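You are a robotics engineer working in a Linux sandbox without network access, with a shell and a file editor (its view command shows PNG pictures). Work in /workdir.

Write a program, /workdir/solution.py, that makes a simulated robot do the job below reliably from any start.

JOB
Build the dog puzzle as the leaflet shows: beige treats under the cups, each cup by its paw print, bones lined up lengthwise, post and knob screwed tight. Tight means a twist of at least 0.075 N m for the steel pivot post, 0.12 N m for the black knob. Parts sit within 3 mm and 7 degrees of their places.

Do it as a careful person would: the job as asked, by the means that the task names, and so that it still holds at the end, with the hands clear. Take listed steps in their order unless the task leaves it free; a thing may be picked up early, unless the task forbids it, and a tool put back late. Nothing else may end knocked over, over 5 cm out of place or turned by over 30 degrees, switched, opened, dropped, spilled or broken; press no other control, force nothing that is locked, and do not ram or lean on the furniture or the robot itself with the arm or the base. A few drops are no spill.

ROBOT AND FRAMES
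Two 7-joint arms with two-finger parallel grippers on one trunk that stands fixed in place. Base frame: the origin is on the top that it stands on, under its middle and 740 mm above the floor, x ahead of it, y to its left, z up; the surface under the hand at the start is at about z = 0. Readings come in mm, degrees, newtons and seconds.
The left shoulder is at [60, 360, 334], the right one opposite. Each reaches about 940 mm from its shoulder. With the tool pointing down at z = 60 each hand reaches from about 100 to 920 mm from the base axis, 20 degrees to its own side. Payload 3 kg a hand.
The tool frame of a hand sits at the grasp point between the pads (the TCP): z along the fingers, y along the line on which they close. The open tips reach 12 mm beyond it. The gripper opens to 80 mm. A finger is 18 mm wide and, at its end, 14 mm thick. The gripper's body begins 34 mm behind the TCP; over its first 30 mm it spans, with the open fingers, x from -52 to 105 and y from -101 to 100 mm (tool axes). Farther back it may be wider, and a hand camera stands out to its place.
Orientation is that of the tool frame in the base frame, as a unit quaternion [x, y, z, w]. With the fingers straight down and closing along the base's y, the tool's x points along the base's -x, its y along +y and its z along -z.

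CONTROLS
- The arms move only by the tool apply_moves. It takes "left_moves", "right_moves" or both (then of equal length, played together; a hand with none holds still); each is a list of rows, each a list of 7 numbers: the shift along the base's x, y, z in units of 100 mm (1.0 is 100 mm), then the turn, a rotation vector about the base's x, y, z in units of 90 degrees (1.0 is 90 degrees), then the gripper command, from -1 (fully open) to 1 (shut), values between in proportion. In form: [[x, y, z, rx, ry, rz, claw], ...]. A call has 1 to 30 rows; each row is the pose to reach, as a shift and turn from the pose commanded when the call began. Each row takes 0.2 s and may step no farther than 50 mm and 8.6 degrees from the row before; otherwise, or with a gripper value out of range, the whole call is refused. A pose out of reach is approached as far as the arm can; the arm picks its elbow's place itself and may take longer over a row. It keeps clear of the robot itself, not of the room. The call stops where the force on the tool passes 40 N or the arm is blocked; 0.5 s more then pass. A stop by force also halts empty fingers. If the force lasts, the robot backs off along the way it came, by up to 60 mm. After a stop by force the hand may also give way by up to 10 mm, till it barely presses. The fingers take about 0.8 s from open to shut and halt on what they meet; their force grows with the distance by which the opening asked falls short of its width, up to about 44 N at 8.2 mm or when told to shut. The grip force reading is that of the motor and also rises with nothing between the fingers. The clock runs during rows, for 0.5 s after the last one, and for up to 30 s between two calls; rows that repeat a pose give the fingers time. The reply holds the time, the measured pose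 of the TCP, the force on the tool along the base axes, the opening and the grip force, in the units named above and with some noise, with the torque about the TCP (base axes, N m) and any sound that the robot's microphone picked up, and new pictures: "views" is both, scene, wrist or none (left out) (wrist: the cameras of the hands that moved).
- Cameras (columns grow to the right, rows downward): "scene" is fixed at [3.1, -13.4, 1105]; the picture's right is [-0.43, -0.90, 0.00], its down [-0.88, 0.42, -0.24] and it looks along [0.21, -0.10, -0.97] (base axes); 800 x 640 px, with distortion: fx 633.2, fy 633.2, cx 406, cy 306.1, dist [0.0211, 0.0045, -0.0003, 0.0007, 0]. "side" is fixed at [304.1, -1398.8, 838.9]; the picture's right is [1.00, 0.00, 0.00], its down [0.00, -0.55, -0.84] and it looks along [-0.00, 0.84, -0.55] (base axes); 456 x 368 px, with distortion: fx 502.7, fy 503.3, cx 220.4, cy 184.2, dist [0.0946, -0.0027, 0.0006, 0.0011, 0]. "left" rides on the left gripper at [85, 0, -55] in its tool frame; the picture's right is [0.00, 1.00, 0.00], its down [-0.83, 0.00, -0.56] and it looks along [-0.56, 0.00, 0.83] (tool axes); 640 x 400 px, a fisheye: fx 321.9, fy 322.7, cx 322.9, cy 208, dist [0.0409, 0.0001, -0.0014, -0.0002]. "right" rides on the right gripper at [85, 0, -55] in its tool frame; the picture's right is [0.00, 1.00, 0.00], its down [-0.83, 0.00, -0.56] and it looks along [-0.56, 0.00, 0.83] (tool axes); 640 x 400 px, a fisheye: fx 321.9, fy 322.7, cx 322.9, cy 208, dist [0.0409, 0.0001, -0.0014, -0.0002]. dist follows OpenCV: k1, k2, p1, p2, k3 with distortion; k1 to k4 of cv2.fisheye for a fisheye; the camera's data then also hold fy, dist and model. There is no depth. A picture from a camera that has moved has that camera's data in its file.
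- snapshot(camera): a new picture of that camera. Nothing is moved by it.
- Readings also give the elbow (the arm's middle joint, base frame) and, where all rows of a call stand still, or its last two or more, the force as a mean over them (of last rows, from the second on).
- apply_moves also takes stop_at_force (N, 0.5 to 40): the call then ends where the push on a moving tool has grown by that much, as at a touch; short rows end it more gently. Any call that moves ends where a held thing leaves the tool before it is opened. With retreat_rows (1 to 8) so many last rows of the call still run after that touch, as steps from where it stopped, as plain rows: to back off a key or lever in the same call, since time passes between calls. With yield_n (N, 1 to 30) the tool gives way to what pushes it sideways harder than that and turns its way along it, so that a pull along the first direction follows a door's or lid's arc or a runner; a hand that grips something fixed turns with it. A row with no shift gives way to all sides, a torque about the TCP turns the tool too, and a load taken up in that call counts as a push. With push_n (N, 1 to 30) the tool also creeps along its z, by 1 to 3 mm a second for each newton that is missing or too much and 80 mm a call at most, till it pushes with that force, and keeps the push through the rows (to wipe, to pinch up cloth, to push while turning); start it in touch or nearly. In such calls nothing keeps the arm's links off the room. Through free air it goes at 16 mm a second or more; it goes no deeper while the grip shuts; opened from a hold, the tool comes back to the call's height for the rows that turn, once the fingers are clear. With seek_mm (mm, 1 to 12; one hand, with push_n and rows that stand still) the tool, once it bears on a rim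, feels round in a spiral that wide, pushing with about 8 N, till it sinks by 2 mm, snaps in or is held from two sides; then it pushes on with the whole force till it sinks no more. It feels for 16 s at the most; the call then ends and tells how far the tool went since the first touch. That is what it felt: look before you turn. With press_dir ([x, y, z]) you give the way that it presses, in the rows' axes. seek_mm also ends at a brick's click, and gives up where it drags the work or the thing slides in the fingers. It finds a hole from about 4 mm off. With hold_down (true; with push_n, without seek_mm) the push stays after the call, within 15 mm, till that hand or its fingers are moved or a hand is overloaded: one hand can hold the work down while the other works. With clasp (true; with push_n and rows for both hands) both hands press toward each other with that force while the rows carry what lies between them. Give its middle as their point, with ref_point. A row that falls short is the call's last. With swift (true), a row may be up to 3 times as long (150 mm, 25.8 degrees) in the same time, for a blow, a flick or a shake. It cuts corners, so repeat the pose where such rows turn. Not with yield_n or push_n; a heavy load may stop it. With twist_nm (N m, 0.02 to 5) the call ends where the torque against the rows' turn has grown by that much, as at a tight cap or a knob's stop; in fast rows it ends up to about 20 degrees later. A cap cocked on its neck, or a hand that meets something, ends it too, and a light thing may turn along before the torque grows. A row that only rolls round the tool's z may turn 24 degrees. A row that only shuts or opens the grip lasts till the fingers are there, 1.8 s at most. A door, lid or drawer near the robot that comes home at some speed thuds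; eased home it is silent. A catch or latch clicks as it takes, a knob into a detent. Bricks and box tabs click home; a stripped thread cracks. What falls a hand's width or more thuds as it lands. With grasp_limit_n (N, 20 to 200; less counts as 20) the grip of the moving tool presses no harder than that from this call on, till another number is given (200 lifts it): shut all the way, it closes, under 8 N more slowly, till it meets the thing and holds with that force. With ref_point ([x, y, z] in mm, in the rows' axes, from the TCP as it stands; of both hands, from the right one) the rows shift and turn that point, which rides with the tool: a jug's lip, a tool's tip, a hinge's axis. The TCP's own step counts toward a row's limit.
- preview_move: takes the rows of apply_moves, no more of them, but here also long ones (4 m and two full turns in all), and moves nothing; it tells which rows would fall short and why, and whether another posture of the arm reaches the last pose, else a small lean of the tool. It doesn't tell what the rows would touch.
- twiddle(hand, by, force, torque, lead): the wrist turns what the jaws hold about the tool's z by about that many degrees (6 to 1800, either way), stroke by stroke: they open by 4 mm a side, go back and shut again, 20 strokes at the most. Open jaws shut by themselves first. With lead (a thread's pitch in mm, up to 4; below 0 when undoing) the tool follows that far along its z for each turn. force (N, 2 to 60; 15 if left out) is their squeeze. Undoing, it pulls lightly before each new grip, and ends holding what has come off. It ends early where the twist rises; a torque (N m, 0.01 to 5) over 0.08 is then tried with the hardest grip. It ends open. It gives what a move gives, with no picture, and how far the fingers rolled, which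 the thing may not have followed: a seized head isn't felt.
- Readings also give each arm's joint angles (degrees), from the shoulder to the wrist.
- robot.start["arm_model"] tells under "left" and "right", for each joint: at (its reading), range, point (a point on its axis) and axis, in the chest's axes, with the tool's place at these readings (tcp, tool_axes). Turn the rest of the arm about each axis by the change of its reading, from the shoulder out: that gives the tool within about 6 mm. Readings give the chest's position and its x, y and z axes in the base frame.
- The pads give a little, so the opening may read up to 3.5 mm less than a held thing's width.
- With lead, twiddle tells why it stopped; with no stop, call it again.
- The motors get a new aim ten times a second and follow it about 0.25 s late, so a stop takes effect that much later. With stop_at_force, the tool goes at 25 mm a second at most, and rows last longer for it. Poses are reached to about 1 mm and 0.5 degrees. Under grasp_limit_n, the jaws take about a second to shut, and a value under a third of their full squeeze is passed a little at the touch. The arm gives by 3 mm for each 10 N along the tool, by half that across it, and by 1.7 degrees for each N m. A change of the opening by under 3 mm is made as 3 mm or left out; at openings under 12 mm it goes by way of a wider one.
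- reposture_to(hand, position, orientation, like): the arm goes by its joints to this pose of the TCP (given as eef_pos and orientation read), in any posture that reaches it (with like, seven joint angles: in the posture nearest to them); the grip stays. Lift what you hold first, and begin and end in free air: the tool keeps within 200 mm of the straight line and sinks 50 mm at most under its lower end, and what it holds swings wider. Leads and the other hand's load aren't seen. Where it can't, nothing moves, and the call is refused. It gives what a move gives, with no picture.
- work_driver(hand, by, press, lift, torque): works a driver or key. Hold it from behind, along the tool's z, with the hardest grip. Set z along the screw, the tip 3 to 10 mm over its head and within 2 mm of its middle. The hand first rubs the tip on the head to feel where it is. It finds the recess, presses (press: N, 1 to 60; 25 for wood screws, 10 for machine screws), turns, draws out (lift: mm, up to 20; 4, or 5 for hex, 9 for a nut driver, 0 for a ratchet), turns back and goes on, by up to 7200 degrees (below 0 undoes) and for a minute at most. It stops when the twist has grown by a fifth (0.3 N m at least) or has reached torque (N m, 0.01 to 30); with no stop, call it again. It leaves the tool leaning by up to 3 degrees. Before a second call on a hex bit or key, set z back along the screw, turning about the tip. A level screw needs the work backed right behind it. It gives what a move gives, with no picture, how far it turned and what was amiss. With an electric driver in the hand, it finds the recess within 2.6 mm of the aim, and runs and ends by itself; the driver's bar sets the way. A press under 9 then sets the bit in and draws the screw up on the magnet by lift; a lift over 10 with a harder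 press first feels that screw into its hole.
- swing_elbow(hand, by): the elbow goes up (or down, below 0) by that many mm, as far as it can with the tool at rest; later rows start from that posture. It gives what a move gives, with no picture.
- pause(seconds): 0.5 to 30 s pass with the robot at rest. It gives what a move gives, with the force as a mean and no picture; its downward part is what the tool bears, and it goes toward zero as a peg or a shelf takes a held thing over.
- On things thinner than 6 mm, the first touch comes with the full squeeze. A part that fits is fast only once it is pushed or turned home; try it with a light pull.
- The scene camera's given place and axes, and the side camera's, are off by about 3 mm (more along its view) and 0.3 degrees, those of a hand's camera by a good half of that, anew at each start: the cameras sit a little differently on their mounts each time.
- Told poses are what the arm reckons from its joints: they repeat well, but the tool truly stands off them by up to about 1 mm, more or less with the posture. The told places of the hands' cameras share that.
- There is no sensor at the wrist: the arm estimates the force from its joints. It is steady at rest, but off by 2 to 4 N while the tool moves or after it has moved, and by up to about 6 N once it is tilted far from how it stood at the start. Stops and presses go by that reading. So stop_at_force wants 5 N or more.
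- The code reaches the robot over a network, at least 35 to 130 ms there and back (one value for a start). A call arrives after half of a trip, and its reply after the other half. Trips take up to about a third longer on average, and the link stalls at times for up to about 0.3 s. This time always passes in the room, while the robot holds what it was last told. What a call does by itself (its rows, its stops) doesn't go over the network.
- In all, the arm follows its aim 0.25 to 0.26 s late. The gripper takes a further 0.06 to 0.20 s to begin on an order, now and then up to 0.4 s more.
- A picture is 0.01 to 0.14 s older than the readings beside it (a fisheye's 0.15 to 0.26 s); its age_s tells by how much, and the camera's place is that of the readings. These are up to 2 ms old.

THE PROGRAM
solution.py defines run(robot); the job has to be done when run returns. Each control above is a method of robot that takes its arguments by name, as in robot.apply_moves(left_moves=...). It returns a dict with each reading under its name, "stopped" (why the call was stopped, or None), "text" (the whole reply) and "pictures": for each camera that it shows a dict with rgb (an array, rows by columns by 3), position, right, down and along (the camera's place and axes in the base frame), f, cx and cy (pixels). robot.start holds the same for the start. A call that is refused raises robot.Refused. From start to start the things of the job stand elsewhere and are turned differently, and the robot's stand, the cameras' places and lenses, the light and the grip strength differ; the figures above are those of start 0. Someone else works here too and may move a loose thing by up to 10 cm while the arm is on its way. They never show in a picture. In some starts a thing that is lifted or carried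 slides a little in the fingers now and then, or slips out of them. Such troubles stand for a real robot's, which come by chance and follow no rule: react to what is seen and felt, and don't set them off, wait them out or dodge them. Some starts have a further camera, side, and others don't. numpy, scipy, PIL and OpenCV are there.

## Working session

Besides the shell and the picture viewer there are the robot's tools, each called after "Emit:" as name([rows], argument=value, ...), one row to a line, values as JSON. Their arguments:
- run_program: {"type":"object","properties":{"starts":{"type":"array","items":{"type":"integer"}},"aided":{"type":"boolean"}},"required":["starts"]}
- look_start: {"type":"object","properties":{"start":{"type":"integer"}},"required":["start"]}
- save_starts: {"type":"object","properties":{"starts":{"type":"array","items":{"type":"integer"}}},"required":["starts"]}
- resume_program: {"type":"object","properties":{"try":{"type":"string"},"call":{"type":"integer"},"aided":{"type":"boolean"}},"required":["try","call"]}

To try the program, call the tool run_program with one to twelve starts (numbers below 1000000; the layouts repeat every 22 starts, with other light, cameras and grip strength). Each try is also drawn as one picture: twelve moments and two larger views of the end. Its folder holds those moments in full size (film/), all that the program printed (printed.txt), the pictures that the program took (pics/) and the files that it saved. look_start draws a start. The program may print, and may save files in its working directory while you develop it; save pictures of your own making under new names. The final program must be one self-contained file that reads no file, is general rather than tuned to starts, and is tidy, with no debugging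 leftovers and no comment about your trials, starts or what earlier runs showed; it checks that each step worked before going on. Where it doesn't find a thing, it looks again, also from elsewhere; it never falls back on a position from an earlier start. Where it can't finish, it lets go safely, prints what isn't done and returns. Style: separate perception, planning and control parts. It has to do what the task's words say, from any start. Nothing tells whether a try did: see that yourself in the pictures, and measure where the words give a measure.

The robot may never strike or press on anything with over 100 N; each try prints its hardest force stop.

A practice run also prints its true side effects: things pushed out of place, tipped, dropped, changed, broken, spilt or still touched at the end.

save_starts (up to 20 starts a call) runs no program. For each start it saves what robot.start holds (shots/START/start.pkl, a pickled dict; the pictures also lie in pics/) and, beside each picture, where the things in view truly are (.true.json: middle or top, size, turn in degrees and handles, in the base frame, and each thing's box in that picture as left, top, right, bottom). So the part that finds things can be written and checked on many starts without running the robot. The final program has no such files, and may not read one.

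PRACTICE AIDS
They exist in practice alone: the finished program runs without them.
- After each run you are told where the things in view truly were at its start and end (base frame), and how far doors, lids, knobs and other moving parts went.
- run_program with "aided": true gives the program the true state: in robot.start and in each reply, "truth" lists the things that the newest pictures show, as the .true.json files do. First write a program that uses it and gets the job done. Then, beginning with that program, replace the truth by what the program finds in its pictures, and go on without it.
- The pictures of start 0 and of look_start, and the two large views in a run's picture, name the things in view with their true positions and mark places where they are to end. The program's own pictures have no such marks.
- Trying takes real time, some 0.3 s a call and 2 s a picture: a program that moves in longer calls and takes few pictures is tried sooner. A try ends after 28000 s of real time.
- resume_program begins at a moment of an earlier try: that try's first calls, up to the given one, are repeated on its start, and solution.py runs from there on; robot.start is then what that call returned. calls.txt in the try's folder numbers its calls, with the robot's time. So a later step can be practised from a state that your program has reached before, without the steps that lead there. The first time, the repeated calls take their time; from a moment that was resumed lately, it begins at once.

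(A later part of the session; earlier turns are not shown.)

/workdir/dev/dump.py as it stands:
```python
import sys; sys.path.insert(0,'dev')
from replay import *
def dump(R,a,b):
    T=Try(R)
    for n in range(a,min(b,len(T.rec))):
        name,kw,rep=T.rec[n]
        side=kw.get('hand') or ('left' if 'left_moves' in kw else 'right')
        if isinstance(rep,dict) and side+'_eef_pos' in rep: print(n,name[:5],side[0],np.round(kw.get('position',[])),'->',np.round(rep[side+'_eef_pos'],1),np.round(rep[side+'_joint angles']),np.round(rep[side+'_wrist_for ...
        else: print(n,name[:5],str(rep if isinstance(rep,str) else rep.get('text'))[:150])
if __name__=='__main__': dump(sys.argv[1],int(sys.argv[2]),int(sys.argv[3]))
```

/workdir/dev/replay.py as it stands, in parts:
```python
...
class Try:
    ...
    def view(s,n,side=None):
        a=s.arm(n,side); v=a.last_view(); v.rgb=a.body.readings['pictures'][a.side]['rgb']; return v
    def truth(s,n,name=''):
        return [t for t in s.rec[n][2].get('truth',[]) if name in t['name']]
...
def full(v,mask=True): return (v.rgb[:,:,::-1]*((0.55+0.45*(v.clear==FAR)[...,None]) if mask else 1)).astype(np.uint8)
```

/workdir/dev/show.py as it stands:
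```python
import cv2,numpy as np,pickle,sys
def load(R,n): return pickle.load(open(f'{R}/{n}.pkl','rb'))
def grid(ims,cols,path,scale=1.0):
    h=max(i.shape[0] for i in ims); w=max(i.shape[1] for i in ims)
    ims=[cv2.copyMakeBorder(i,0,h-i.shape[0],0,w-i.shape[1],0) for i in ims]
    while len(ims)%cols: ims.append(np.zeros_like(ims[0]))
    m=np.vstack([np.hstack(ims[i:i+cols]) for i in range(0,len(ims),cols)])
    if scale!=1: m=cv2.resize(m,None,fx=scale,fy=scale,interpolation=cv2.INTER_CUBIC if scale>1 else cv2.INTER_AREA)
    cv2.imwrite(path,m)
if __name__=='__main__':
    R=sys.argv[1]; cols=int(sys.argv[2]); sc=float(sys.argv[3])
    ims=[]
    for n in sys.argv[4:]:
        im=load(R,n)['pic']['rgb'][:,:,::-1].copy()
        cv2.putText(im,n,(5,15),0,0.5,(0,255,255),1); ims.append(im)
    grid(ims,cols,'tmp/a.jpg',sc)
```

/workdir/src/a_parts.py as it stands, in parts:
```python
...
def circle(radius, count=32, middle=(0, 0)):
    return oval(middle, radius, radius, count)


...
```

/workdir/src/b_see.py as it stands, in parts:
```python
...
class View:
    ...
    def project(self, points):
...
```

```bash
cd /workdir && sed -n '/^class World/,$p' src/b_see.py; cat dev/replay.py; cat dev/harness.py; cat mk.sh
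```

```text
class World:
    """What is known of the table: the board, the loose parts, the fitted parts and the things round them."""

    def __init__(self, board, table, leaflet):
        self.board = Part(BOARD, board)
        self.table, self.leaflet = table, leaflet
        self.loose, self.fitted = [], []
        self.strays = set()     # the kinds that have been dropped or lost: they may lie toppled, or on the board
        self.post_in_block = True

    def move(self, part, pose):
        """Note where a part of the puzzle is now.  The board takes the fitted parts along; the others can only turn."""
        if part is self.board:
            change = upright((*origin(pose)[:2], 0), yaw_of(pose)) @ inverse(part.pose)
            for other in (part, *self.fitted):
                other.pose = change @ other.pose
        else:
            part.pose = upright(origin(part.pose), yaw_of(pose))

    def standing_posts(self):
        return [Part(POST, raised(part.pose, POST_IN_BLOCK))
                for part in self.loose if part.kind is BLOCK and self.post_in_block]

    def parts(self):
        return [self.board, *self.fitted, *self.loose, *self.standing_posts()]

    def built(self, kind):
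        return next(part for part in (self.board, *self.fitted) if part.kind is kind)

    def best(self, kind):
        """The most convincing loose parts of a kind, as many as there can be."""
        if kind is POST:
            return [Part(POST, raised(block.pose, POST_IN_BLOCK)) for block in self.best(BLOCK)]
        left = kind.count - sum(part.kind is kind for part in self.fitted)
        return sorted((part for part in self.loose if kind in (part.kind, part.kind.standing)), key=lambda part: -part.score)[:left]

    def forget(self, part):
        self.loose = [other for other in self.loose if other is not part]

    def miss(self, kind):
        self.strays |= {kind} & set(LOOSE_KINDS)

    def take(self, part):
        self.forget(part)
        self.post_in_block &= part.kind is not POST

    def put_back(self, part):
        if part.kind is POST:
            self.post_in_block = True
        else:
            self.loose.append(part)

    def look_for(self, view, expected):
        """The part that a close view shows for an expected one, or None."""
        for part in self.loose:
            part.score /= 2 if apart(part.pose, expected.pose) < 1 else 1
        self.observe(view, around(expected.pose, 130))
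        self.loose = [part for part in self.loose if part.score > 0.05]
        return min(self.best(expected.kind.standing or expected.kind), key=lambda part: apart(part.pose, expected.pose), default=None)

    def sightings(self, view, area):
        """All that looks like a loose part in an area, the most convincing first."""
        view = view.without([self.leaflet, *(part.skin for part in self.fitted)])
        toppled = [lying for kind in self.strays for lying in TOPPLED.get(kind, [])]
        parts = [part for kind in (*self.strays, *toppled) if kind.tint not in (WOOD, BEIGE.tint)
                 for part in sight(view, kind, area, BOARD_TOP) if overlap(part, self.board)]
        view = view.without([self.board.skin])
        parts += [part for kind in (*LOOSE_KINDS, *toppled) for part in sight(view, kind, area)]
        return sorted(parts, key=lambda part: -part.score)

    def observe(self, view, area=TABLE_AREA):
        """Bring the loose parts in an area up to date with a view."""
        table, seen, past = view.colours.table, [], view
        for part in self.sightings(view, area):
            behind_leaflet = length(self.leaflet[:, :2] - origin(part.pose)[:2]).min(initial=FAR) < 12
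            if past.shows(part.skin).mean() > 0.3 and not behind_leaflet and not any(overlap(part, other) for other in seen):
                seen.append(part)
                past = past.without([part.skin])
        view = view.without([self.leaflet, self.board.skin, *(part.skin for part in self.fitted)])
        for old in list(self.loose):
            face = carry(old.pose, lifted(old.kind.shape.face, old.kind.shape.level))
            rivals = [new for new in seen if overlap(old, new)]
            gone = view.shows(face).mean() > 0.7 and sample(table, view.project(face)).mean() > 0.6
            if gone or any(new.score > (0.6 if new.kind is old.kind else 0.9) * old.score for new in rivals):
                self.forget(old)
            else:
                seen = [new for new in seen if new not in rivals]
        self.loose += seen


"""Offline access to a try: rec(R)[n] = (name, kwargs, reply) of call n; view(R,n,side) builds a View."""
import sys,glob,pickle,os,re; sys.path.insert(0,'/workdir/dev'); sys.path.insert(0,'/workdir')
import numpy as np, cv2
src=open('/workdir/tmp/core.py').read()
def note(*a): print(*[np.round(v,2) if isinstance(v,(np.ndarray,float)) else v for v in a])
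exec(src)
from show import grid
np.set_printoptions(precision=2,suppress=True,linewidth=190)
class Try:
    def __init__(s,R):
        s.R=glob.glob(f'/workdir/runs/{R}*')[0]; s.rec=pickle.load(open(s.R+'/rec.pkl','rb')); s.log=open(s.R+'/log.txt').read().split('\n')
        s.files={}; cnt={}
        fs={c:sorted(glob.glob(f'{s.R}/pics/*_{c}.png'),key=lambda f:int(os.path.basename(f).split('_')[0])) for c in('left','right','scene','side')}
        for n,(name,kw,rep) in enumerate(s.rec):
            if isinstance(rep,dict):
                for c in rep.get('pictures',{}):
                    k=cnt.get(c,0); cnt[c]=k+1
                    if k<len(fs[c]): s.files[n,c]=fs[c][k]
        s.mount={}; s.cast={}
        for l in s.log:
            m=re.search(r'calib (\w+) \[([^\]]*)\]',l)
            if m: s.mount[m[1]]=np.array(m[2].split(),float)
    def reply(s,n):
        rep=dict(s.rec[n][2]); rep['pictures']={c:dict(p,rgb=cv2.imread(s.files[n,c])[:,:,::-1].copy()) for c,p in rep.get('pictures',{}).items()}
        return rep
    def robot(s):
        class Rb: start=s.rec[0][2]; Refused=KeyError
        return Rb
    def body(s,n):
        b=Body(s.robot()); b.readings=s.reply(n)
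        for a in b.arms: a.aim=a.pose; a.mount=s.mount.get(a.side,NO_MOUNT_ERROR)
        return b
    def arm(s,n,side=None):
        b=s.body(n); side=side or [c for c in b.readings['pictures'] if c in('left','right')][0]
        a=b.arms[side=='right']
        if side not in s.cast and s.rec[1][0]=='skipped': s.cast[side]=pickle.load(open(s.R+'/check.pkl','rb'))[0]['arms'][side=='right']['cast']
        if side not in s.cast:
            k=min(k for k,c in s.files if c==side and k>0); a0=s.body(k).arms[side=='right']; s.cast[side]=a0.last_view().cast
        a.cast=s.cast[side]; return a
    def view(s,n,side=None):
        a=s.arm(n,side); v=a.last_view(); v.rgb=a.body.readings['pictures'][a.side]['rgb']; return v
    def truth(s,n,name=''):
        return [t for t in s.rec[n][2].get('truth',[]) if name in t['name']]
    def calls(s,pat): return [int(l.split()[0][1:]) for l in s.log if re.search(pat,l) and l.startswith('#')]
def crop(v,pts,size=400,m=12,marks=None,mask=False):
    uv=v.project(pts); uv=np.clip(uv,0,(639,399))
    lo=np.maximum(uv.min(0).astype(int)-m,0); hi=uv.max(0).astype(int)+m
    S=size/max(hi-lo); rgb=v.rgb.astype(np.float32)
    if mask: rgb=rgb*(0.6+0.4*(v.clear==FAR)[...,None])
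    im=cv2.resize(rgb[lo[1]:hi[1],lo[0]:hi[0],::-1],None,fx=S,fy=S,interpolation=cv2.INTER_CUBIC)
    im=np.clip(im*min(3,235/np.percentile(im,99.5)),0,255).astype(np.uint8)
    for k,mk in enumerate(marks or []):
        for p in (v.project(mk)-lo+.5)*S-.5: cv2.circle(im,(int(round(p[0])),int(round(p[1]))),1,[(255,0,255),(0,255,0),(255,255,0)][k],-1)
    return im
def edges_of(v,shape,pose): return carry(pose,v.visible_edges(shape,pose)[0][:,:3])
def full(v,mask=True): return (v.rgb[:,:,::-1]*((0.55+0.45*(v.clear==FAR)[...,None]) if mask else 1)).astype(np.uint8)


# ---------------- dev harness (not part of the final program) ----------------
import pickle as _pickle, time as _time, traceback as _tb
_LOG = []; _REC = []; _STATE = {'n': 0, 't': 0}
def _fmt(v):
    if isinstance(v, (np.ndarray, list, tuple)):
        try: return '[' + ' '.join(f'{float(x):.1f}' for x in np.ravel(v)) + ']'
        except Exception: return str(v)
    if isinstance(v, (float, np.floating)): return f'{v:.2f}'
    return str(v)
def note(*a):
    _LOG.append(f"#{_STATE['n']} t{_STATE['t']:.0f} " + ' '.join(_fmt(v) for v in a))
class _Rec:
    def __init__(s, r): s._r = r; s.start = r.start; s.Refused = r.Refused; _REC.append(('start', None, s._slim(r.start)))
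    def _slim(s, rep):
        d = dict(rep); d['pictures'] = {c: {k: v for k, v in p.items() if k != 'rgb'} for c, p in (rep.get('pictures') or {}).items()}
        return d
    def __getattr__(s, name):
        f = getattr(s._r, name)
        def g(**kw):
            _STATE['n'] += 1
            try: rep = f(**kw)
            except s.Refused as e:
                _REC.append((name, kw, str(e))); note('REFUSED', name, str(e)[:200]); raise
            _STATE['t'] = rep.get('time_s', _STATE['t']); _REC.append((name, kw, s._slim(rep)))
            if name == 'preview_move' and 'every row' not in rep['text']: note('   pv:', rep['text'][:230])
            if name == 'apply_moves' and rep.get('stopped') and 'stop_at_force' not in kw: note('   stopped:', rep['stopped'])
            if 'left the tool' in str(rep.get('stopped')):
                side = kw.get('hand') or ('left' if 'left_moves' in kw else 'right')
                note('SLIP', name, side, rep[side + '_eef_pos'], 'from', [r for _, _, r in _REC[:-1] if isinstance(r, dict) and 'time_s' in r and side + '_eef_pos' in r][-1][side + '_eef_pos'], 'w', rep[side + '_gripper_width'])
            for t in rep.get('truth') or []:
                key = (t['name'], tuple(np.round(np.array(t['centre']) / 10)))
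                if t.get('tilt', 0) > 12 and key not in _TILTED and t['centre'][2] < 70: _TILTED.add(key); note('TILTED', t['name'], t['centre'], t['tilt'], t['yaw'])
            return rep
        return g
_TILTED = set()
_KINDS = [*LOOSE_KINDS, POST, BOARD, *(k for ks in TOPPLED.values() for k in ks)]
_CHECK = []
def _plain(v):
    if isinstance(v, Part): return ('PART', {k: _plain(x) for k, x in vars(v).items()})
    if isinstance(v, Kind): return ('KIND', _KINDS.index(v))
    if isinstance(v, set): return ('SET', [_plain(x) for x in v])
    if isinstance(v, list): return [_plain(x) for x in v]
    return v.copy() if isinstance(v, np.ndarray) else v
def _rich(v):
    if isinstance(v, tuple) and len(v) == 2 and isinstance(v[0], str):
        if v[0] == 'SET': return {_rich(x) for x in v[1]}
        if v[0] == 'KIND' and isinstance(v[1], str): return next(k for k in _KINDS if k.name == v[1])
        return _KINDS[v[1]] if v[0] == 'KIND' else Part(**{k: _rich(x) for k, x in v[1].items()})
    return [_rich(x) for x in v] if isinstance(v, list) else v
def _restore(b, c):
    b.world = World(np.eye(4), np.array([(-FAR, -900), (770, c['world'].get('left_edge', 0))]), None); vars(b.world).update({k: _rich(v) for k, v in c['world'].items()}); b.cups = _rich(c['cups']); b.planner = Planner(b.world, b.arms)
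    for a, d in zip(b.arms, c['arms']): vars(a).update(d)
_fit = Builder.fit; _STATE['step'] = 0; _STATE['from'] = 0; _STATE['to'] = 99
def _fit_saved(self, seat):
    k = _STATE['step']; _STATE['step'] += 1
    if not _STATE['from'] <= k <= _STATE['to']: return
    _CHECK.append(dict(step=k, call=_STATE['n'], world={a: _plain(v) for a, v in vars(self.world).items()}, cups=_plain(list(self.cups)),
                       arms=[{a: getattr(arm, a) for a in ('aim', 'opening', 'mount', 'cast')} for arm in self.arms], start=_STATE['start']))
    note('STEP', k, seat.kind.name)
    try: return _fit(self, seat)
    except Setback as e:
        if seat.kind.shape not in (TREAT, CUP) or self.load: raise
        note('FAILED', e)
Builder.fit = _fit_saved
def _run(robot):
    _STATE['start'] = _REC[0][2]
    if RESUME:
        c = [c for c in _pickle.load(open(f'/workdir/runs/{RESUME[0]}/check.pkl', 'rb')) if c['step'] == RESUME[1]][0]
        now = robot.start; robot.start = _STATE['start'] = c['start']; _STATE['from'] = RESUME[1]; _STATE['to'] = (RESUME + (99,))[2]
        _REC[0] = ('start', None, dict(c['start'], pictures=_REC[0][2]['pictures'])); _REC.extend([('skipped', None, {})] * c['call']); _STATE['n'] = c['call']
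        def survey(self, attempt):
            self.body.readings = now; _restore(self, c)
            for a in self.arms: note('calib', a.side, a.mount)
        Builder.survey = survey
    _run0(robot)
_run0 = run
def run(robot):
    t0 = _time.time(); c0 = _time.process_time()
    import builtins
    def _print(*a): note('PRINT', *a); builtins.print(*a)
    globals()['print'] = _print
    try: _run(_Rec(robot))
    except Exception:
        note('CRASH', _tb.format_exc()); builtins.print('CRASH', _tb.format_exc()[-400:])
    note('END real', _time.time() - t0, 'cpu', _time.process_time() - c0)
    open('log.txt', 'w').write('\n'.join(_LOG) + '\n'); _pickle.dump(_REC, open('rec.pkl', 'wb')); _pickle.dump(_CHECK, open('check.pkl', 'wb'))

#!/bin/sh
# ./mk.sh [TRY STEP [LAST_STEP]]  (resume from a checkpoint)
cd /workdir && cat src/a_parts.py src/b_see.py src/c_kin.py src/d_plan.py src/e_control.py src/f_job.py > tmp/core.py && cat tmp/core.py dev/harness.py > solution.py
if [ -n "$1" ]; then echo "RESUME = ('$1', $2, ${3:-99})" >> solution.py; grep "STEP $2 " runs/$1/log.txt; else echo "RESUME = None" >> solution.py; fi
python3 -c "import solution" && wc -l tmp/core.py
```

```bash
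cd /workdir && grep -n "STEP 9" -A22 runs/051_start341/log.txt | cut -c1-220; echo; grep -n "STEP 3" -A22 runs/051_start342/log.txt | cut -c1-220; ls runs/051_start341 runs/051_start341/film
```

```text
98:#173 t394 STEP 9 spacer
99-#175 t397 search spacer [297.0 -207.8] [138.8 -234.0 0.0]
100-#175 t397 plan spacer [138.8 -234.0 0.0] left 11.68 -105.00 Grip(width=32, pitch=24, offset=0.0, side=0.0, skew=0.0, tip=0.0) [29.1 42.6 45.2 123.2 -68.1 13.3 21.6] -45.73 direct
101-#183 t419 search spacer [139.1 -234.2] []
102-#185 t423 search spacer [145.0 -250.9] [216.2 -341.7 30.0]
103-#185 t423 PRINT no arm can take the spacer where it lies
104-#188 t429 PRINT no arm can take the spacer where it lies
105-#191 t434 PRINT no arm can take the spacer where it lies
106-#194 t440 PRINT no arm can take the spacer where it lies
107-#197 t446 PRINT no arm can take the spacer where it lies
108-#200 t451 PRINT no arm can take the spacer where it lies
109-#203 t457 PRINT Not done: spacer, orange bone, brown treat, brown treat, teal bone, brown treat, brown treat, white bone, collar, knob
110-#206 t465 END real 622.16 cpu 58.28

36:#76 t163 STEP 3 beige treat
37-#76 t163 plan yellow cup [471.6 280.7 0.0] right 11.13 105.00 Grip(width=22, pitch=30, offset=0, side=0.0, skew=0.0, tip=0.0) [57.0 45.7 -2.6 86.9 44.9 35.4 -84.0] 165.00 [188.7 323.9 24.0]
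38-#78 t174 seen [472.2 282.3 0.0] 0.69 1.78 False
39-#80 t179 bottom [472.1 282.9 -0.5] 0.70 1.00 [23.8 0.1 42.2]
40-#81 t180 grip 20.60 40.40
41-#82 t182    stopped: stopped in row 3 (right hand): the held thing left the tool; the commanded pose is now the measured one
42-#82 t182 SLIP apply_moves right [472.1 282.1 78.0] from [472.2 282.6 48.1] w 0.00
43-#82 t182 PRINT the part slipped out of the fingers
44-#85 t186 PRINT no arm can take the beige treat where it lies
45-#88 t219 PRINT no arm can take the beige treat where it lies
46-#91 t252 PRINT no arm can take the beige treat where it lies
47-#94 t285 PRINT no arm can take the beige treat where it lies
48-#97 t318 PRINT no arm can take the beige treat where it lies
49-#100 t351 FAILED too many setbacks
50-#100 t351 STEP 4 red cup
51-#100 t351 plan red cup [347.9 600.3 0.0] left 14.33 -30.00 Grip(width=22, pitch=-45, offset=0.0, side=0.0, skew=0.0, tip=0.0) [-26.7 10.1 1.5 142.9 -40.7 63.6 -24.4] -15.02 direct
52-#104 t363 seen [348.5 602.9 0.0] 0.57 2.66 False
53-#106 t368 bottom [348.5 603.1 0.3] 0.87 0.88 [-33.4 0.2 33.7]
54-#107 t369 grip 21.00 40.00
55-#111 t374 held [0.2 -0.1 -0.9] [0.1 0.1 -0.0] 0.90 0.69 21.00
56-#111 t374 base board [-0.7 -0.7 0.5] 0.05 0.97 0.36
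57-#114 t380 lower True -0.66 [0.6 0.0 -0.7] [-1.1 -2.7 0.9]
58-#117 t384 base board [-0.2 -0.1 0.5] -0.00 0.96 0.34
runs/051_start341:
calls.txt
check.pkl
film
film.png
log.txt
pics
printed.txt
rec.pkl
solution.py

runs/051_start341/film:
00_0s.png
01_22s.png
02_42s.png
03_76s.png
04_98s.png
05_117s.png
06_149s.png
07_175s.png
08_220s.png
09_276s.png
10_390s.png
11_465s.png
```

```bash
cd /workdir && ./mk.sh && python3 dev/dump.py 051_start341 173 186 | cut -c1-200; cat > /tmp/a.py <<'E'
import sys; sys.path.insert(0,'/workdir/dev')
from replay import *
T=Try('051_start341')
ims=[]
for (n,c) in sorted(T.files):
    if 174<=n<=189 and c in('left','right'):
        v=T.view(n,c); im=full(v).copy()
        for p in ((139,-234,7),(216,-342,37)):
            uv=v.project(np.array([p],float))[0]; cv2.circle(im,tuple(int(x) for x in uv),16,(255,0,255),1)
        cv2.putText(im,f'{n} {c}',(5,20),0,0.6,(0,0,255),2); ims.append(im)
print([ (t['name'],t['centre']) for t in T.truth(0,'spacer')],[ (t['name'],t['centre']) for t in T.truth(175,'spacer')])
grid(ims,2,'/workdir/tmp/v.png')
E
python3 /tmp/a.py
```

```text
2122 tmp/core.py
173 apply l [] -> [ 297.  -207.8  172.3] [  26.   31.   45.  111.  -29.   49. -106.] [ 1. -1.  1.] 30.9 None P
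174 repos l [ 297. -208.  240.] -> [ 297.  -208.2  239.9] [  66.   13.    3.  120.  -17.   37. -129.] [ 0. -2.  0.] 30.9 None 
175 apply l [] -> [ 296.9 -208.3  239.7] [  66.   13.    3.  120.  -17.   37. -129.] [ 0. -2.  0.] 30.9 None P
176 repos l [ 139. -234.  143.] -> [ 139.3 -234.2  142.6] [ 23.  37.  53. 126. -57.  16.  13.] [ 1. -1.  1.] 30.9 None 
177 repos l [ 139. -234.   93.] -> [ 138.9 -234.4   92.5] [ 30.  42.  44. 124. -66.  12.  20.] [ 1. -0.  3.] 30.9 None 
178 apply l [] -> [ 139.1 -234.2   92. ] [ 30.  42.  44. 123. -66.  12.  20.] [ 1. -1.  3.] 46.1 None P
179 repos l [ 139. -234.  202.] -> [ 138.7 -234.4  202.2] [ 14.  32.  64. 128. -46.  21.   6.] [1. 0. 1.] 46.1 None 
180 repos l [ 253. -206.  167.] -> [ 253.5 -206.3  166.9] [ 41.  23.  31. 119. -22.  40.  35.] [-0.  0.  0.] 46.1 None 
181 repos l [ 307. -195.  280.] -> [ 307.1 -195.7  280.2] [ 69.  13.  -4. 109.   1.  58.  65.] [ 2. -0. -1.] 46.1 None 
182 repos l [ 249. -234.  240.] -> [ 248.7 -234.6  239.8] [ 73.  18.  -1. 108.   0.  54.  72.] [ 0. -0. -1.] 46.1 None 
183 apply l [] -> [ 248.8 -234.5  239.9] [ 73.  18.  -1. 108.   0.  54.  72.] [ 0. -0. -1.] 46.1 None P
184 repos l [ 255. -251.  240.] -> [ 254.9 -251.   240.2] [ 73.  21.  -1. 104.   0.  55.  72.] [1. 1. 1.] 46.1 None 
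185 apply l [] -> [ 254.8 -250.9  240.2] [ 73.  21.  -1. 104.   0.  55.  72.] [1. 1. 1.] 46.1 None P
[] []
```

View /workdir/tmp/v.png

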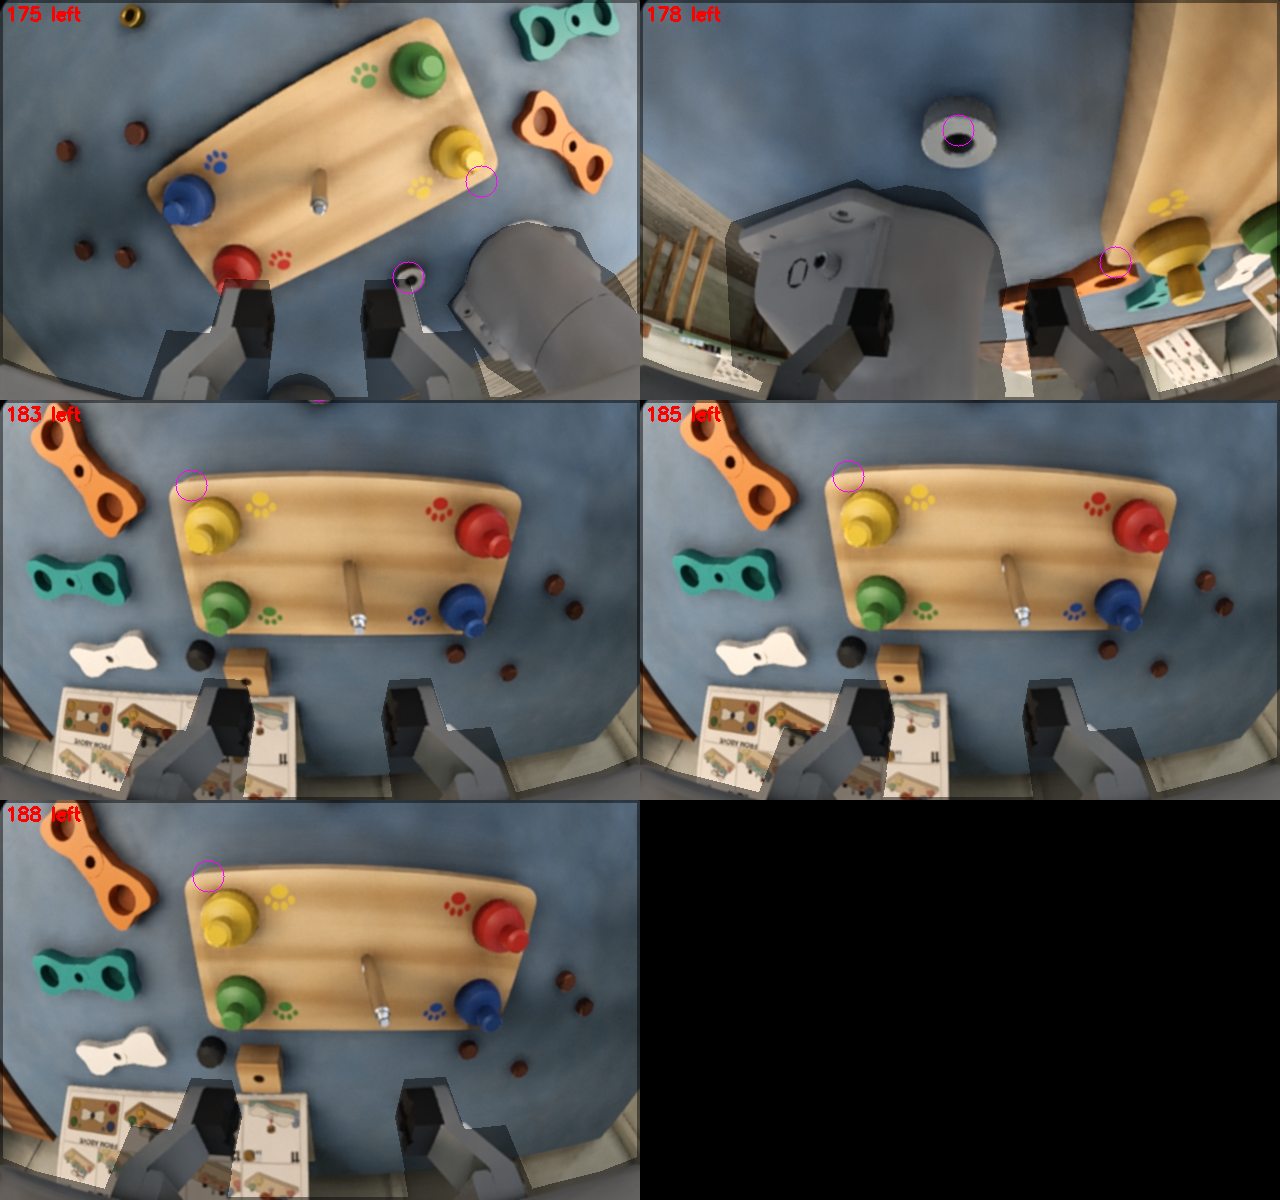

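```bash
cd /workdir && sed -n '1,/^class World/p' src/b_see.py
```

```text
# =============================================================================
# Perception
# =============================================================================

TABLE_CHROMA = np.array([-0.13, -0.22])     # of the blue table in white light
GREY_CHROMA = np.array([0.05, 0.06])        # of the white, grey and black parts
TABLE_AREA = np.array([(-40.0, -800.0), (740.0, 800.0)])
OPPONENT = np.array([[1 / 3, 1 / 3, 1 / 3], [0.707, -0.707, 0], [0.408, 0.408, -0.816]], np.float32).T
NO_MOUNT_ERROR = np.zeros(6)
FAR = 3000.0


def sample(image, pixels):
    """The image's values at these (column, row) places; 0 outside it."""
    flat = np.asarray(pixels, np.float32).reshape(-1, 2)
    rows = -(-len(flat) // 1024)
    grid = np.resize(flat, (max(rows, 1), 1024, 2))
    values = cv2.remap(image, grid, None, cv2.INTER_LINEAR)
    return values.reshape(-1, *image.shape[2:])[:len(flat)].reshape(*np.shape(pixels)[:-1], *image.shape[2:])


def within(values, limits, softness):
    """1 inside the limits, falling softly to 0 outside them."""
    return np.clip(np.minimum(values - limits[0], limits[1] - values) / softness + 0.5, 0, 1)


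def vividness(level):
    """The share of its saturation that a colour with this pixel level keeps in a picture."""
    return np.maximum(1 - (level / 265) ** 2, 0.33)


class Colours:
    """A picture's hue and saturation, its brightness over that of the table near by, and how like the table each pixel is."""

    def __init__(self, logs, cast, clear):
        vivid = vividness(np.exp(logs[..., 0]))
        chroma = (logs[..., 1:] - cast.astype(np.float32)) / vivid[..., None]
        self.hue = np.degrees(np.arctan2(chroma[..., 1], chroma[..., 0])) % 360
        self.saturation, self.off_grey = length(chroma), length(chroma - GREY_CHROMA)
        self.table = within(length(chroma - TABLE_CHROMA) * np.sqrt(vivid), (-1, 0.14), 0.06).astype(np.float32) * clear
        self.light = self.over_table(logs[..., 0] - np.log(vivid) / 2)
        warmth = self.over_table(logs[..., 2])
        self.bleached = within(vivid, (-1, 0.5), 0.15) * within(self.light, (0.05, 9), 0.1) * within(warmth, (0.035, 0.5), 0.03)

    def over_table(self, image):
        small = cv2.resize(np.dstack([self.table * image, self.table]), None, fx=0.25, fy=0.25, interpolation=cv2.INTER_AREA)
        sums = (cv2.GaussianBlur(small, (0, 0), 6) + 0.02 * cv2.GaussianBlur(small, (0, 0), 25)
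                + 1e-4 * small.mean((0, 1)) + 1e-8 * np.float32([image.mean() - 0.3, 1]))
        return image - cv2.resize(sums[..., 0] / sums[..., 1], image.shape[::-1])

    def likeness(self, tint):
        """For each pixel, how well it agrees with a tint, from 0 to 1."""
        like = within(self.saturation if tint.hue else self.off_grey, tint.saturation, 0.08) * within(self.light, tint.light, 0.25)
        like = like * within(self.hue, tint.hue, 8) if tint.hue else like
        return (np.maximum(like, self.bleached) * (1 - self.table) if tint.pale else like).astype(np.float32)


class View:
    """One picture: its lens, its colours, and how far each pixel sees before a known thing is in the way."""

    def __init__(self, picture, mount=NO_MOUNT_ERROR, cast=None):
        self.told = np.eye(4)
        self.told[:3, :3] = Rotation.from_matrix(
            np.array([picture["right"], picture["down"], picture["along"]]).T).as_matrix()
        self.told[:3, 3] = picture["position"]
        self.remount(mount)
        self.focal = np.array([picture["f"], picture.get("fy", picture["f"])])
        self.middle = np.array([picture["cx"], picture["cy"]])
        self.bend = np.asarray(picture.get("dist", np.zeros(5)), float)
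        self.fisheye = picture.get("model") == "fisheye"
        rgb = np.asarray(picture["rgb"], np.float32)
        self.sharp = cv2.GaussianBlur(rgb, (0, 0), 0.7) @ OPPONENT
        self.logs = np.log(cv2.GaussianBlur(rgb, (0, 0), 1.0) + 6) @ OPPONENT
        self.grain = np.median(self.contrast(self.sharp[::4, 2:], self.sharp[::4, :-2]))
        self.clear = np.zeros(rgb.shape[:2], np.float32)
        self.clear[3:-3, 3:-3] = FAR
        self.cast = cast
        self._colours = None

    def remount(self, mount):
        """Correct the camera's told place by a shift and a turn in its own axes."""
        self.mount = np.array(mount, float)
        self.pose = self.told @ frame(mount[:3], mount[3:])
        self.eye = origin(self.pose)

    def project(self, points):
        local = (points - self.eye) @ self.pose[:3, :3]
        radial = length(local[..., :2]) + 1e-9
        if self.fisheye:
            angle = np.arctan2(radial, local[..., 2])
            spread = angle * np.polyval([*self.bend[::-1], 1], angle ** 2)
        else:
            slope = radial / np.maximum(local[..., 2], 1)
            spread = slope * np.polyval([self.bend[1], self.bend[0], 1], np.minimum(slope ** 2, 2))
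        return local[..., :2] * (spread / radial)[..., None] * self.focal + self.middle

    def scale(self, points):
        """Pixels to a millimetre at these points."""
        return self.focal[0] / length(points - self.eye)

    def screen(self, outline, distance):
        mask = cv2.fillConvexPoly(np.zeros(self.clear.shape, np.uint8), cv2.convexHull(np.rint(outline).astype(np.int32)), 1)
        np.minimum(self.clear, distance, out=self.clear, where=mask > 0)

    def cover(self, points):
        """Rule out what lies behind the solid that these points span."""
        ahead = points[(points - self.eye) @ self.pose[:3, 2] > 1]
        if len(ahead) > 2:
            self.screen(self.project(ahead), length(ahead - self.eye).min() - 15)

    def cover_balls(self, middles, radii):
        for middle, radius in zip(middles, radii):
            if (middle - self.eye) @ self.pose[:3, 2] > radius:
                self.screen(circle(1.1 * radius * self.scale(middle) + 2, 16, self.project(middle)),
                            length(middle - self.eye) - radius)

    def without(self, solids):
        """This view with what lies behind these solids ruled out."""
        view = copy.copy(self)
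        view.clear = self.clear.copy()
        for points in solids:
            view.cover(points)
        return view

    def shows(self, points):
        return sample(self.clear, np.rint(self.project(points))) > length(points - self.eye)

    @staticmethod
    def contrast(one, other):
        level = (one[..., 0] + other[..., 0]) / 2
        return length((one - other) * (1, 1.3, 1.3)) / ((level + 20) * vividness(level))

    def find_cast(self):
        """The camera's colour cast, told from the table in the shade, which fills most of a view from high up."""
        spots = lifted(lattice(np.arange(150, 500, 8), np.arange(-400, 400, 8)), 0)
        logs = sample(self.logs, self.project(spots[self.shows(spots)]))
        logs = logs[logs[:, 0] < np.percentile(logs[:, 0], 70)]
        casts = logs[:, 1:] - TABLE_CHROMA * vividness(np.exp(logs[:, :1]))
        return np.median(casts[casts[:, 1] < np.percentile(casts[:, 1], 70)], 0)

    @property
    def colours(self):
        if self._colours is None:
            self._colours = Colours(self.logs, self.cast, self.clear == FAR)
        return self._colours

    def plan(self, image, area, z, cell):
        """The image laid out on a level plane (x down the rows), and where that plane is in sight."""
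        xs, ys = (np.arange(low, high, cell) for low, high in area.T)
        points = lifted(lattice(xs, ys), z).reshape(len(xs), len(ys), 3)
        seen = self.shows(points)
        return sample(image.astype(np.float32), self.project(points)) * seen, seen

    def find_edges(self, lines, reach):
        """Look across each line element for the nearest strong edge: its pixel, normal, offset and strength."""
        pixels = self.project(lines[:, :3])
        normals = unit(self.project(lines[:, :3] + 0.1 * lines[:, 3:]) - pixels)[:, ::-1] * (1, -1)
        span = np.ceil(np.clip(reach * np.median(self.scale(lines[:, :3])), 2, 24))
        steps = np.arange(-span - 1.5, span + 1.6, 0.5)
        strip = sample(self.sharp, pixels[:, None] + steps[:, None] * normals[:, None])
        slope, steps = self.contrast(strip[:, 4:], strip[:, :-4]), steps[2:-2]
        peaks = (slope[:, 1:-1] >= slope[:, :-2]) & (slope[:, 1:-1] >= slope[:, 2:])
        merit = slope[:, 1:-1] * peaks * np.exp(-0.5 * (steps[1:-1] / span) ** 2)
        best = merit.argmax(1) + 1
        before, peak, after = (slope[np.arange(len(lines)), best + k] for k in (-1, 0, 1))
        offsets = steps[best] + np.clip(0.25 * (before - after) / np.minimum(before - 2 * peak + after, -1e-9), -1, 1)
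        return pixels + offsets[:, None] * normals, normals, offsets, merit.max(1) / max(self.grain, 0.012)

    def visible_edges(self, shape, pose):
        """The edges of a shape that this view can show, in the shape's own axes, and their share of all."""
        lines = shape.edges(carry(inverse(pose), self.eye))
        shown = self.shows(carry(pose, lines[:, :3]))
        return lines[shown], shown.mean()


@dataclass
class Fit:
    pose: np.ndarray
    support: float      # the share of the edges in view that the picture bears out
    shown: float        # the share of the edges that is in view


def align(views, shape, guess, slack, reaches=(3, 2, 1, 1), mount_slack=NO_MOUNT_ERROR):
    """Move a shape till its edges lie on those in the pictures.

    The slack says how far off the guess may be, along and about the shape's own
    axes.  With a mount slack, the views' common mounting error is solved for too.
    """
    sigma = np.r_[slack, mount_slack].astype(float)
    loose = np.flatnonzero(sigma)
    state, mounts = np.zeros(12), [view.mount for view in views]

    def settle(values):
        if np.any(mount_slack):
            for view, mount in zip(views, mounts):
                view.remount(mount + values[6:])
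        return guess @ frame(values[:3], values[3:6])

    def misses(values):
        pose = settle(values)
        return np.concatenate([((view.project(carry(pose, points)) - found) * normals).sum(1)
                               for view, points, found, normals in matches])

    for reach in reaches:
        pose, matches, trust = settle(state), [], []
        for view in views:
            lines, _ = view.visible_edges(shape, pose)
            if len(lines) > 5:
                found, normals, _, strength = view.find_edges(placed_lines(pose, lines), reach)
                matches.append((view, lines[:, :3], found, normals))
                trust.append(np.clip((strength - 1.5) / 6, 0, 1))
        if not matches:
            return Fit(guess, 0.0, 0.0)
        for _ in range(4):
            miss = misses(state)
            slopes = np.stack([(misses(state + 0.01 * np.eye(12)[k]) - miss) / 0.01 for k in loose], 1)
            weights = np.concatenate(trust) / (1 + (miss / max(0.6, 0.3 * reach)) ** 2)
            normal = slopes.T @ (slopes * weights[:, None]) + np.diag(sigma[loose] ** -2)
            state[loose] -= np.linalg.solve(normal, slopes.T @ (weights * miss) + state[loose] / sigma[loose] ** 2)
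    return check_fit(views, shape, settle(state))


def check_fit(views, shape, pose):
    """How well the pictures bear out a shape at this pose."""
    agreeing, shares = [np.zeros(0)], []
    for view in views:
        lines, share = view.visible_edges(shape, pose)
        shares.append(share)
        if len(lines) > 5:
            lines = placed_lines(pose, lines)
            _, _, offsets, strength = view.find_edges(lines, 1)
            agreeing.append((strength > 3) & (abs(offsets) < np.maximum(1.0, 0.6 * view.scale(lines[:, :3]))))
    agreeing = np.concatenate(agreeing)
    return Fit(pose, agreeing.sum() / max(len(agreeing), 12), float(np.mean(shares)))


def spot(view, like, kind, area, foot, most):
    """Poses in the area at which a patch of the kind's colour has the kind's outline, the best first."""
    shape = kind.shape
    cell = 1.5 if shape.radius < 40 else 3.0
    area = area + np.array([[-1], [1]]) * (shape.radius + 10)
    like, seen = view.plan(like, area, foot + shape.level, cell)
    stride = int(np.ceil(shape.radius / 12 / cell))
    seeds = np.argwhere(cv2.GaussianBlur(like, (0, 0), 8 / cell)[::stride, ::stride] > 0.15) * stride * cell + area[0]
    layers = np.dstack([like, seen.astype(np.float32)])

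    def merits(guesses):
        turn = np.exp(1j * np.radians(guesses[:, 2:]))
        means = []
        for points in (shape.face, shape.halo):
            spots = turn * (points @ (1, 1j)) + ((guesses[:, :2] - area[0]) @ (1, 1j))[:, None]
            means.append(sample(layers, np.stack([spots.imag, spots.real], -1) / cell).mean(1).T)
        (face, face_seen), (halo, halo_seen) = means
        return face / np.maximum(face_seen, 0.75) - (halo + 0.3 * (1 - halo_seen))

    if not len(seeds):
        return []
    yaws = np.arange(0, shape.period, 10) if shape.period else [0]
    guesses = np.vstack([lifted(seeds, yaw) for yaw in yaws])
    scores = np.concatenate([merits(chunk) for chunk in np.array_split(guesses, 1 + len(guesses) // 2000)])
    nudges = lattice((-1, 0, 1), (-1, 0, 1), (-1, 0, 1) if shape.period else (0,))
    found = []
    while len(found) < most and scores.max() > 0.2:
        best = guesses[scores.argmax()]
        for step in (3, 3, 2, 1, 1):
            trials = best + step * nudges
            best = trials[merits(trials).argmax()]
        found.append(Part(kind, upright((best[0], best[1], foot), best[2]), merits(best[None])[0]))
        scores[scores.argmax()] = 0
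        scores[length(guesses[:, :2] - best[:2]) < 1.5 * shape.radius] = 0
    return found


def match_silhouette(view, like, shape, pose, reach):
    """Slide a convex part over its support till its silhouette covers the like pixels best.  Returns the merit and the pose."""
    rings = view.project(carry(pose, shape.rings))
    middle = carry(pose, shape.height / 2 * UP)
    rim, span = (int(np.clip(size * view.scale(middle), 2, 50)) for size in (5, reach))
    corner = np.floor(rings.min((0, 1))).astype(int) - rim - 2
    size = np.minimum(np.ptp(rings, axis=(0, 1)).astype(int), 400) + 2 * rim + 6
    face = np.zeros(size[::-1], np.uint8)
    for piece in zip(rings, rings[1:]):
        cv2.fillConvexPoly(face, cv2.convexHull(np.rint(8 * (np.vstack(piece) - corner)).astype(np.int32)), 1, shift=3)
    halo = (cv2.distanceTransform(1 - face, cv2.DIST_L2, 3) <= rim + 1) - cv2.dilate(face, np.ones((3, 3)))
    pixels = lattice(*(np.arange(-span, count + span) for count in size[::-1]))[:, ::-1] + corner
    seen = sample(view.clear, pixels) > length(middle - view.eye)
    layers = [layer.reshape(size[::-1] + 2 * span).astype(np.float32) for layer in (sample(like, pixels) * seen, seen)]
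    (inside, inside_seen), (outside, outside_seen) = (
        [cv2.matchTemplate(layer, (mask / mask.sum()).astype(np.float32), cv2.TM_CCORR) for layer in layers] for mask in (face, halo))
    _, merit, _, best = cv2.minMaxLoc(inside / np.maximum(inside_seen, 0.75) - outside - 0.3 * (1 - outside_seen))
    slopes = view.project(middle + np.eye(3)[:2]) - view.project(middle)
    return merit, shifted(pose, (*np.linalg.solve(slopes.T, np.subtract(best, span)), 0))


def hollow(view, part):
    """Whether the middle of a round part's top is clearly darker than the ring round it."""
    middle, ring = (sample(view.logs, view.project(carry(part.pose, lifted(circle(radius), part.kind.shape.height))))
                    for radius in (2.5, 8.7))
    return ring[:, 0].mean() - middle[:, 0].mean() > 0.3


def refine(view, like, part):
    """A rough sighting, bettered by the part's silhouette and then by its edges, and scored by both."""
    kind, shape = part.kind, part.kind.shape
    slack = (5, 5, 2, 0.3, 0.3, 5) if kind is BOARD else (5, 5, 0, 0, 0, 5 if shape.period else 0)
    guesses = [(part.score, part.pose @ upright((0, 0, 0), turn)) for turn in range(0, 360 if shape.period == 360 else 1, 15)]
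    for reach in (45, 15) if kind is BOARD else (10,) if shape.radius < 40 else ():
        guesses = sorted((match_silhouette(view, like, shape, pose, reach) for _, pose in guesses), key=lambda guess: -guess[0])
    fits = [(merit, align([view], shape, pose, slack, (12, 8, 5, 3, 1) if kind is BOARD else (3, 2, 1))) for merit, pose in guesses[:8]]
    merit, fit = max(fits, key=lambda pair: pair[0] * pair[1].support)
    return Part(kind, upright((*origin(fit.pose)[:2], part.pose[2, 3]), yaw_of(fit.pose)), merit * fit.support)


def sight(view, kind, area=TABLE_AREA, foot=0.0):
    """The parts of a kind in this view, found by their colour and borne out by their edges."""
    like = view.colours.likeness(kind.tint)
    parts = [refine(view, like, part) for part in spot(view, like, kind, area, foot, kind.count + (4 if kind.shape.radius < 20 else 1))]
    parts = [part for part in parts if part.score > 0.25
             and (kind.shape.period or kind in CUPS or hollow(view, part) == bool(kind.shape.bore))]
    return sorted(parts, key=lambda part: -part.score)


def around(pose, reach):
    return origin(pose)[:2] + np.array([[-reach], [reach]])


def overlap(part, other):
    """Whether two sightings claim the same place."""
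    return any(a.kind.shape.depth(carry(inverse(a.pose), origin(b.pose))[None])[0] > -5
               for a, b in ((part, other), (other, part)))


def measure_held(view, kind, tool, hold):
    """Where a part is between the fingers.  It may have slid down since it was taken, or swung about the pads."""
    shape = kind.shape
    slack = (0.6, 0.3, 2.5, 0.3, 1.0, 0.5 if shape.period else 0)
    fit = align([view], shape, tool @ hold, slack)
    guesses = [tool @ hold @ frame(-slide * UP) for slide in np.arange(5, min(shape.height - kind.tip_height, 27), 5)]
    guesses += [tool @ frame(turn=(0, swing, 0)) @ hold for swing in (-13, -6, 6, 13)]
    others = [align([view], shape, guess, np.multiply(slack, 1.5)) for guess in guesses if fit.support < 0.68]
    return max([fit, *others], key=lambda other: other.support + 0.12 * (other is fit))


def measure_base(view, shape, pose):
    """Where the board, or a bone on it, is now.  It may have been pushed or turned a little."""
    slack = (3, 3, 1, 0.2, 0.2, 1.5)
    fit = align([view], shape, pose, slack, (5, 3, 2, 1, 1))
    guesses = [upright((0, 0, 0), turn) for turn in (-14, -6, 6, 14)] + [frame(shift) for shift in lifted(circle(8, 6), 0)]
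    others = [align([view], shape, pose @ guess, slack, (5, 3, 2, 1, 1)) for guess in guesses if fit.support < 0.65]
    return max([fit, *others], key=lambda other: other.support + 0.08 * (other is fit))


def calibrate(views, board):
    """Solve for a hand camera's mounting error from views of the board at several turns of the wrist."""
    slack, mount_slack = (5, 5, 0.3, 0.3, 0.3, 3), (2, 2, 3, 0.3, 0.3, 0.3)
    pose = align(views, BARE_BOARD, board, slack, (8, 5, 3), mount_slack).pose
    pose = max((pose, pose @ upright((0, 0, 0), 180)), key=lambda pose: check_fit(views, PRINTED_BOARD, pose).support)
    return align(views, PRINTED_BOARD, pose, slack, (2, 1, 1), mount_slack)


def read_paws(views, board):
    """The cups in the order of the wells, as the colours of the paw prints beside the wells tell."""
    gaps = np.zeros((len(PAWS), len(CUPS)))
    for view, (k, paw) in itertools.product(views, enumerate(PAWS)):
        pad = carry(board, lifted(circle(2.5, 8, paw + PAW_PAD), BOARD_TOP))
        if view.shows(pad).all():
            hue = np.median(sample(view.colours.hue, view.project(pad)))
            gaps[k] += [abs(wrapped(hue - np.mean(cup.tint.hue))) for cup in CUPS]
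    order = min(itertools.permutations(range(len(CUPS))), key=lambda order: gaps[range(len(PAWS)), order].sum())
    return [CUPS[k] for k in order]


def find_surroundings(views, board):
    """The table's extent, and points on the leaflet, which leans back from where the table is lost from sight."""
    cell, area = 5.0, np.array([(150.0, -1000.0), (900.0, 1000.0)])
    xs, ys = (np.arange(low, high, cell) for low, high in area.T)
    table, seen = np.max([view.plan(view.colours.table, area, 0, cell) for view in views], 0)
    bare = cv2.morphologyEx((table > 0.5).astype(np.uint8), cv2.MORPH_OPEN, np.ones((4, 4)))
    far_edge = xs[bare.sum(1) * cell > 200].max(initial=700)
    bare[(seen == 0) & (xs > 450)[:, None]] = 1
    corners = (carry(board, lifted(BARE_BOARD.outline, 0))[:, :2] - area[0]) / cell
    cv2.fillConvexPoly(bare, np.rint(corners[:, ::-1]).astype(np.int32), 1)
    bare = cv2.morphologyEx(bare, cv2.MORPH_CLOSE, np.ones((21, 21))) > 0
    across = np.flatnonzero(bare[xs < 450].mean(0) > 0.5)
    bare[xs < 450] = True
    foot = np.array([(xs[np.argmin(bare[:, k])] - cell, ys[k]) for k in across[3:-3:2] if not bare[xs < 680, k].all()])
    lean = np.tan(np.radians(28))
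    leaflet = [lifted(foot.reshape(-1, 2) + (z * lean, 0), z) for z in np.arange(0, 275, 15)]
    return np.array([(-FAR, ys[across[0]]), (far_edge, ys[across[-1]])]), np.vstack(leaflet)


class World:
```

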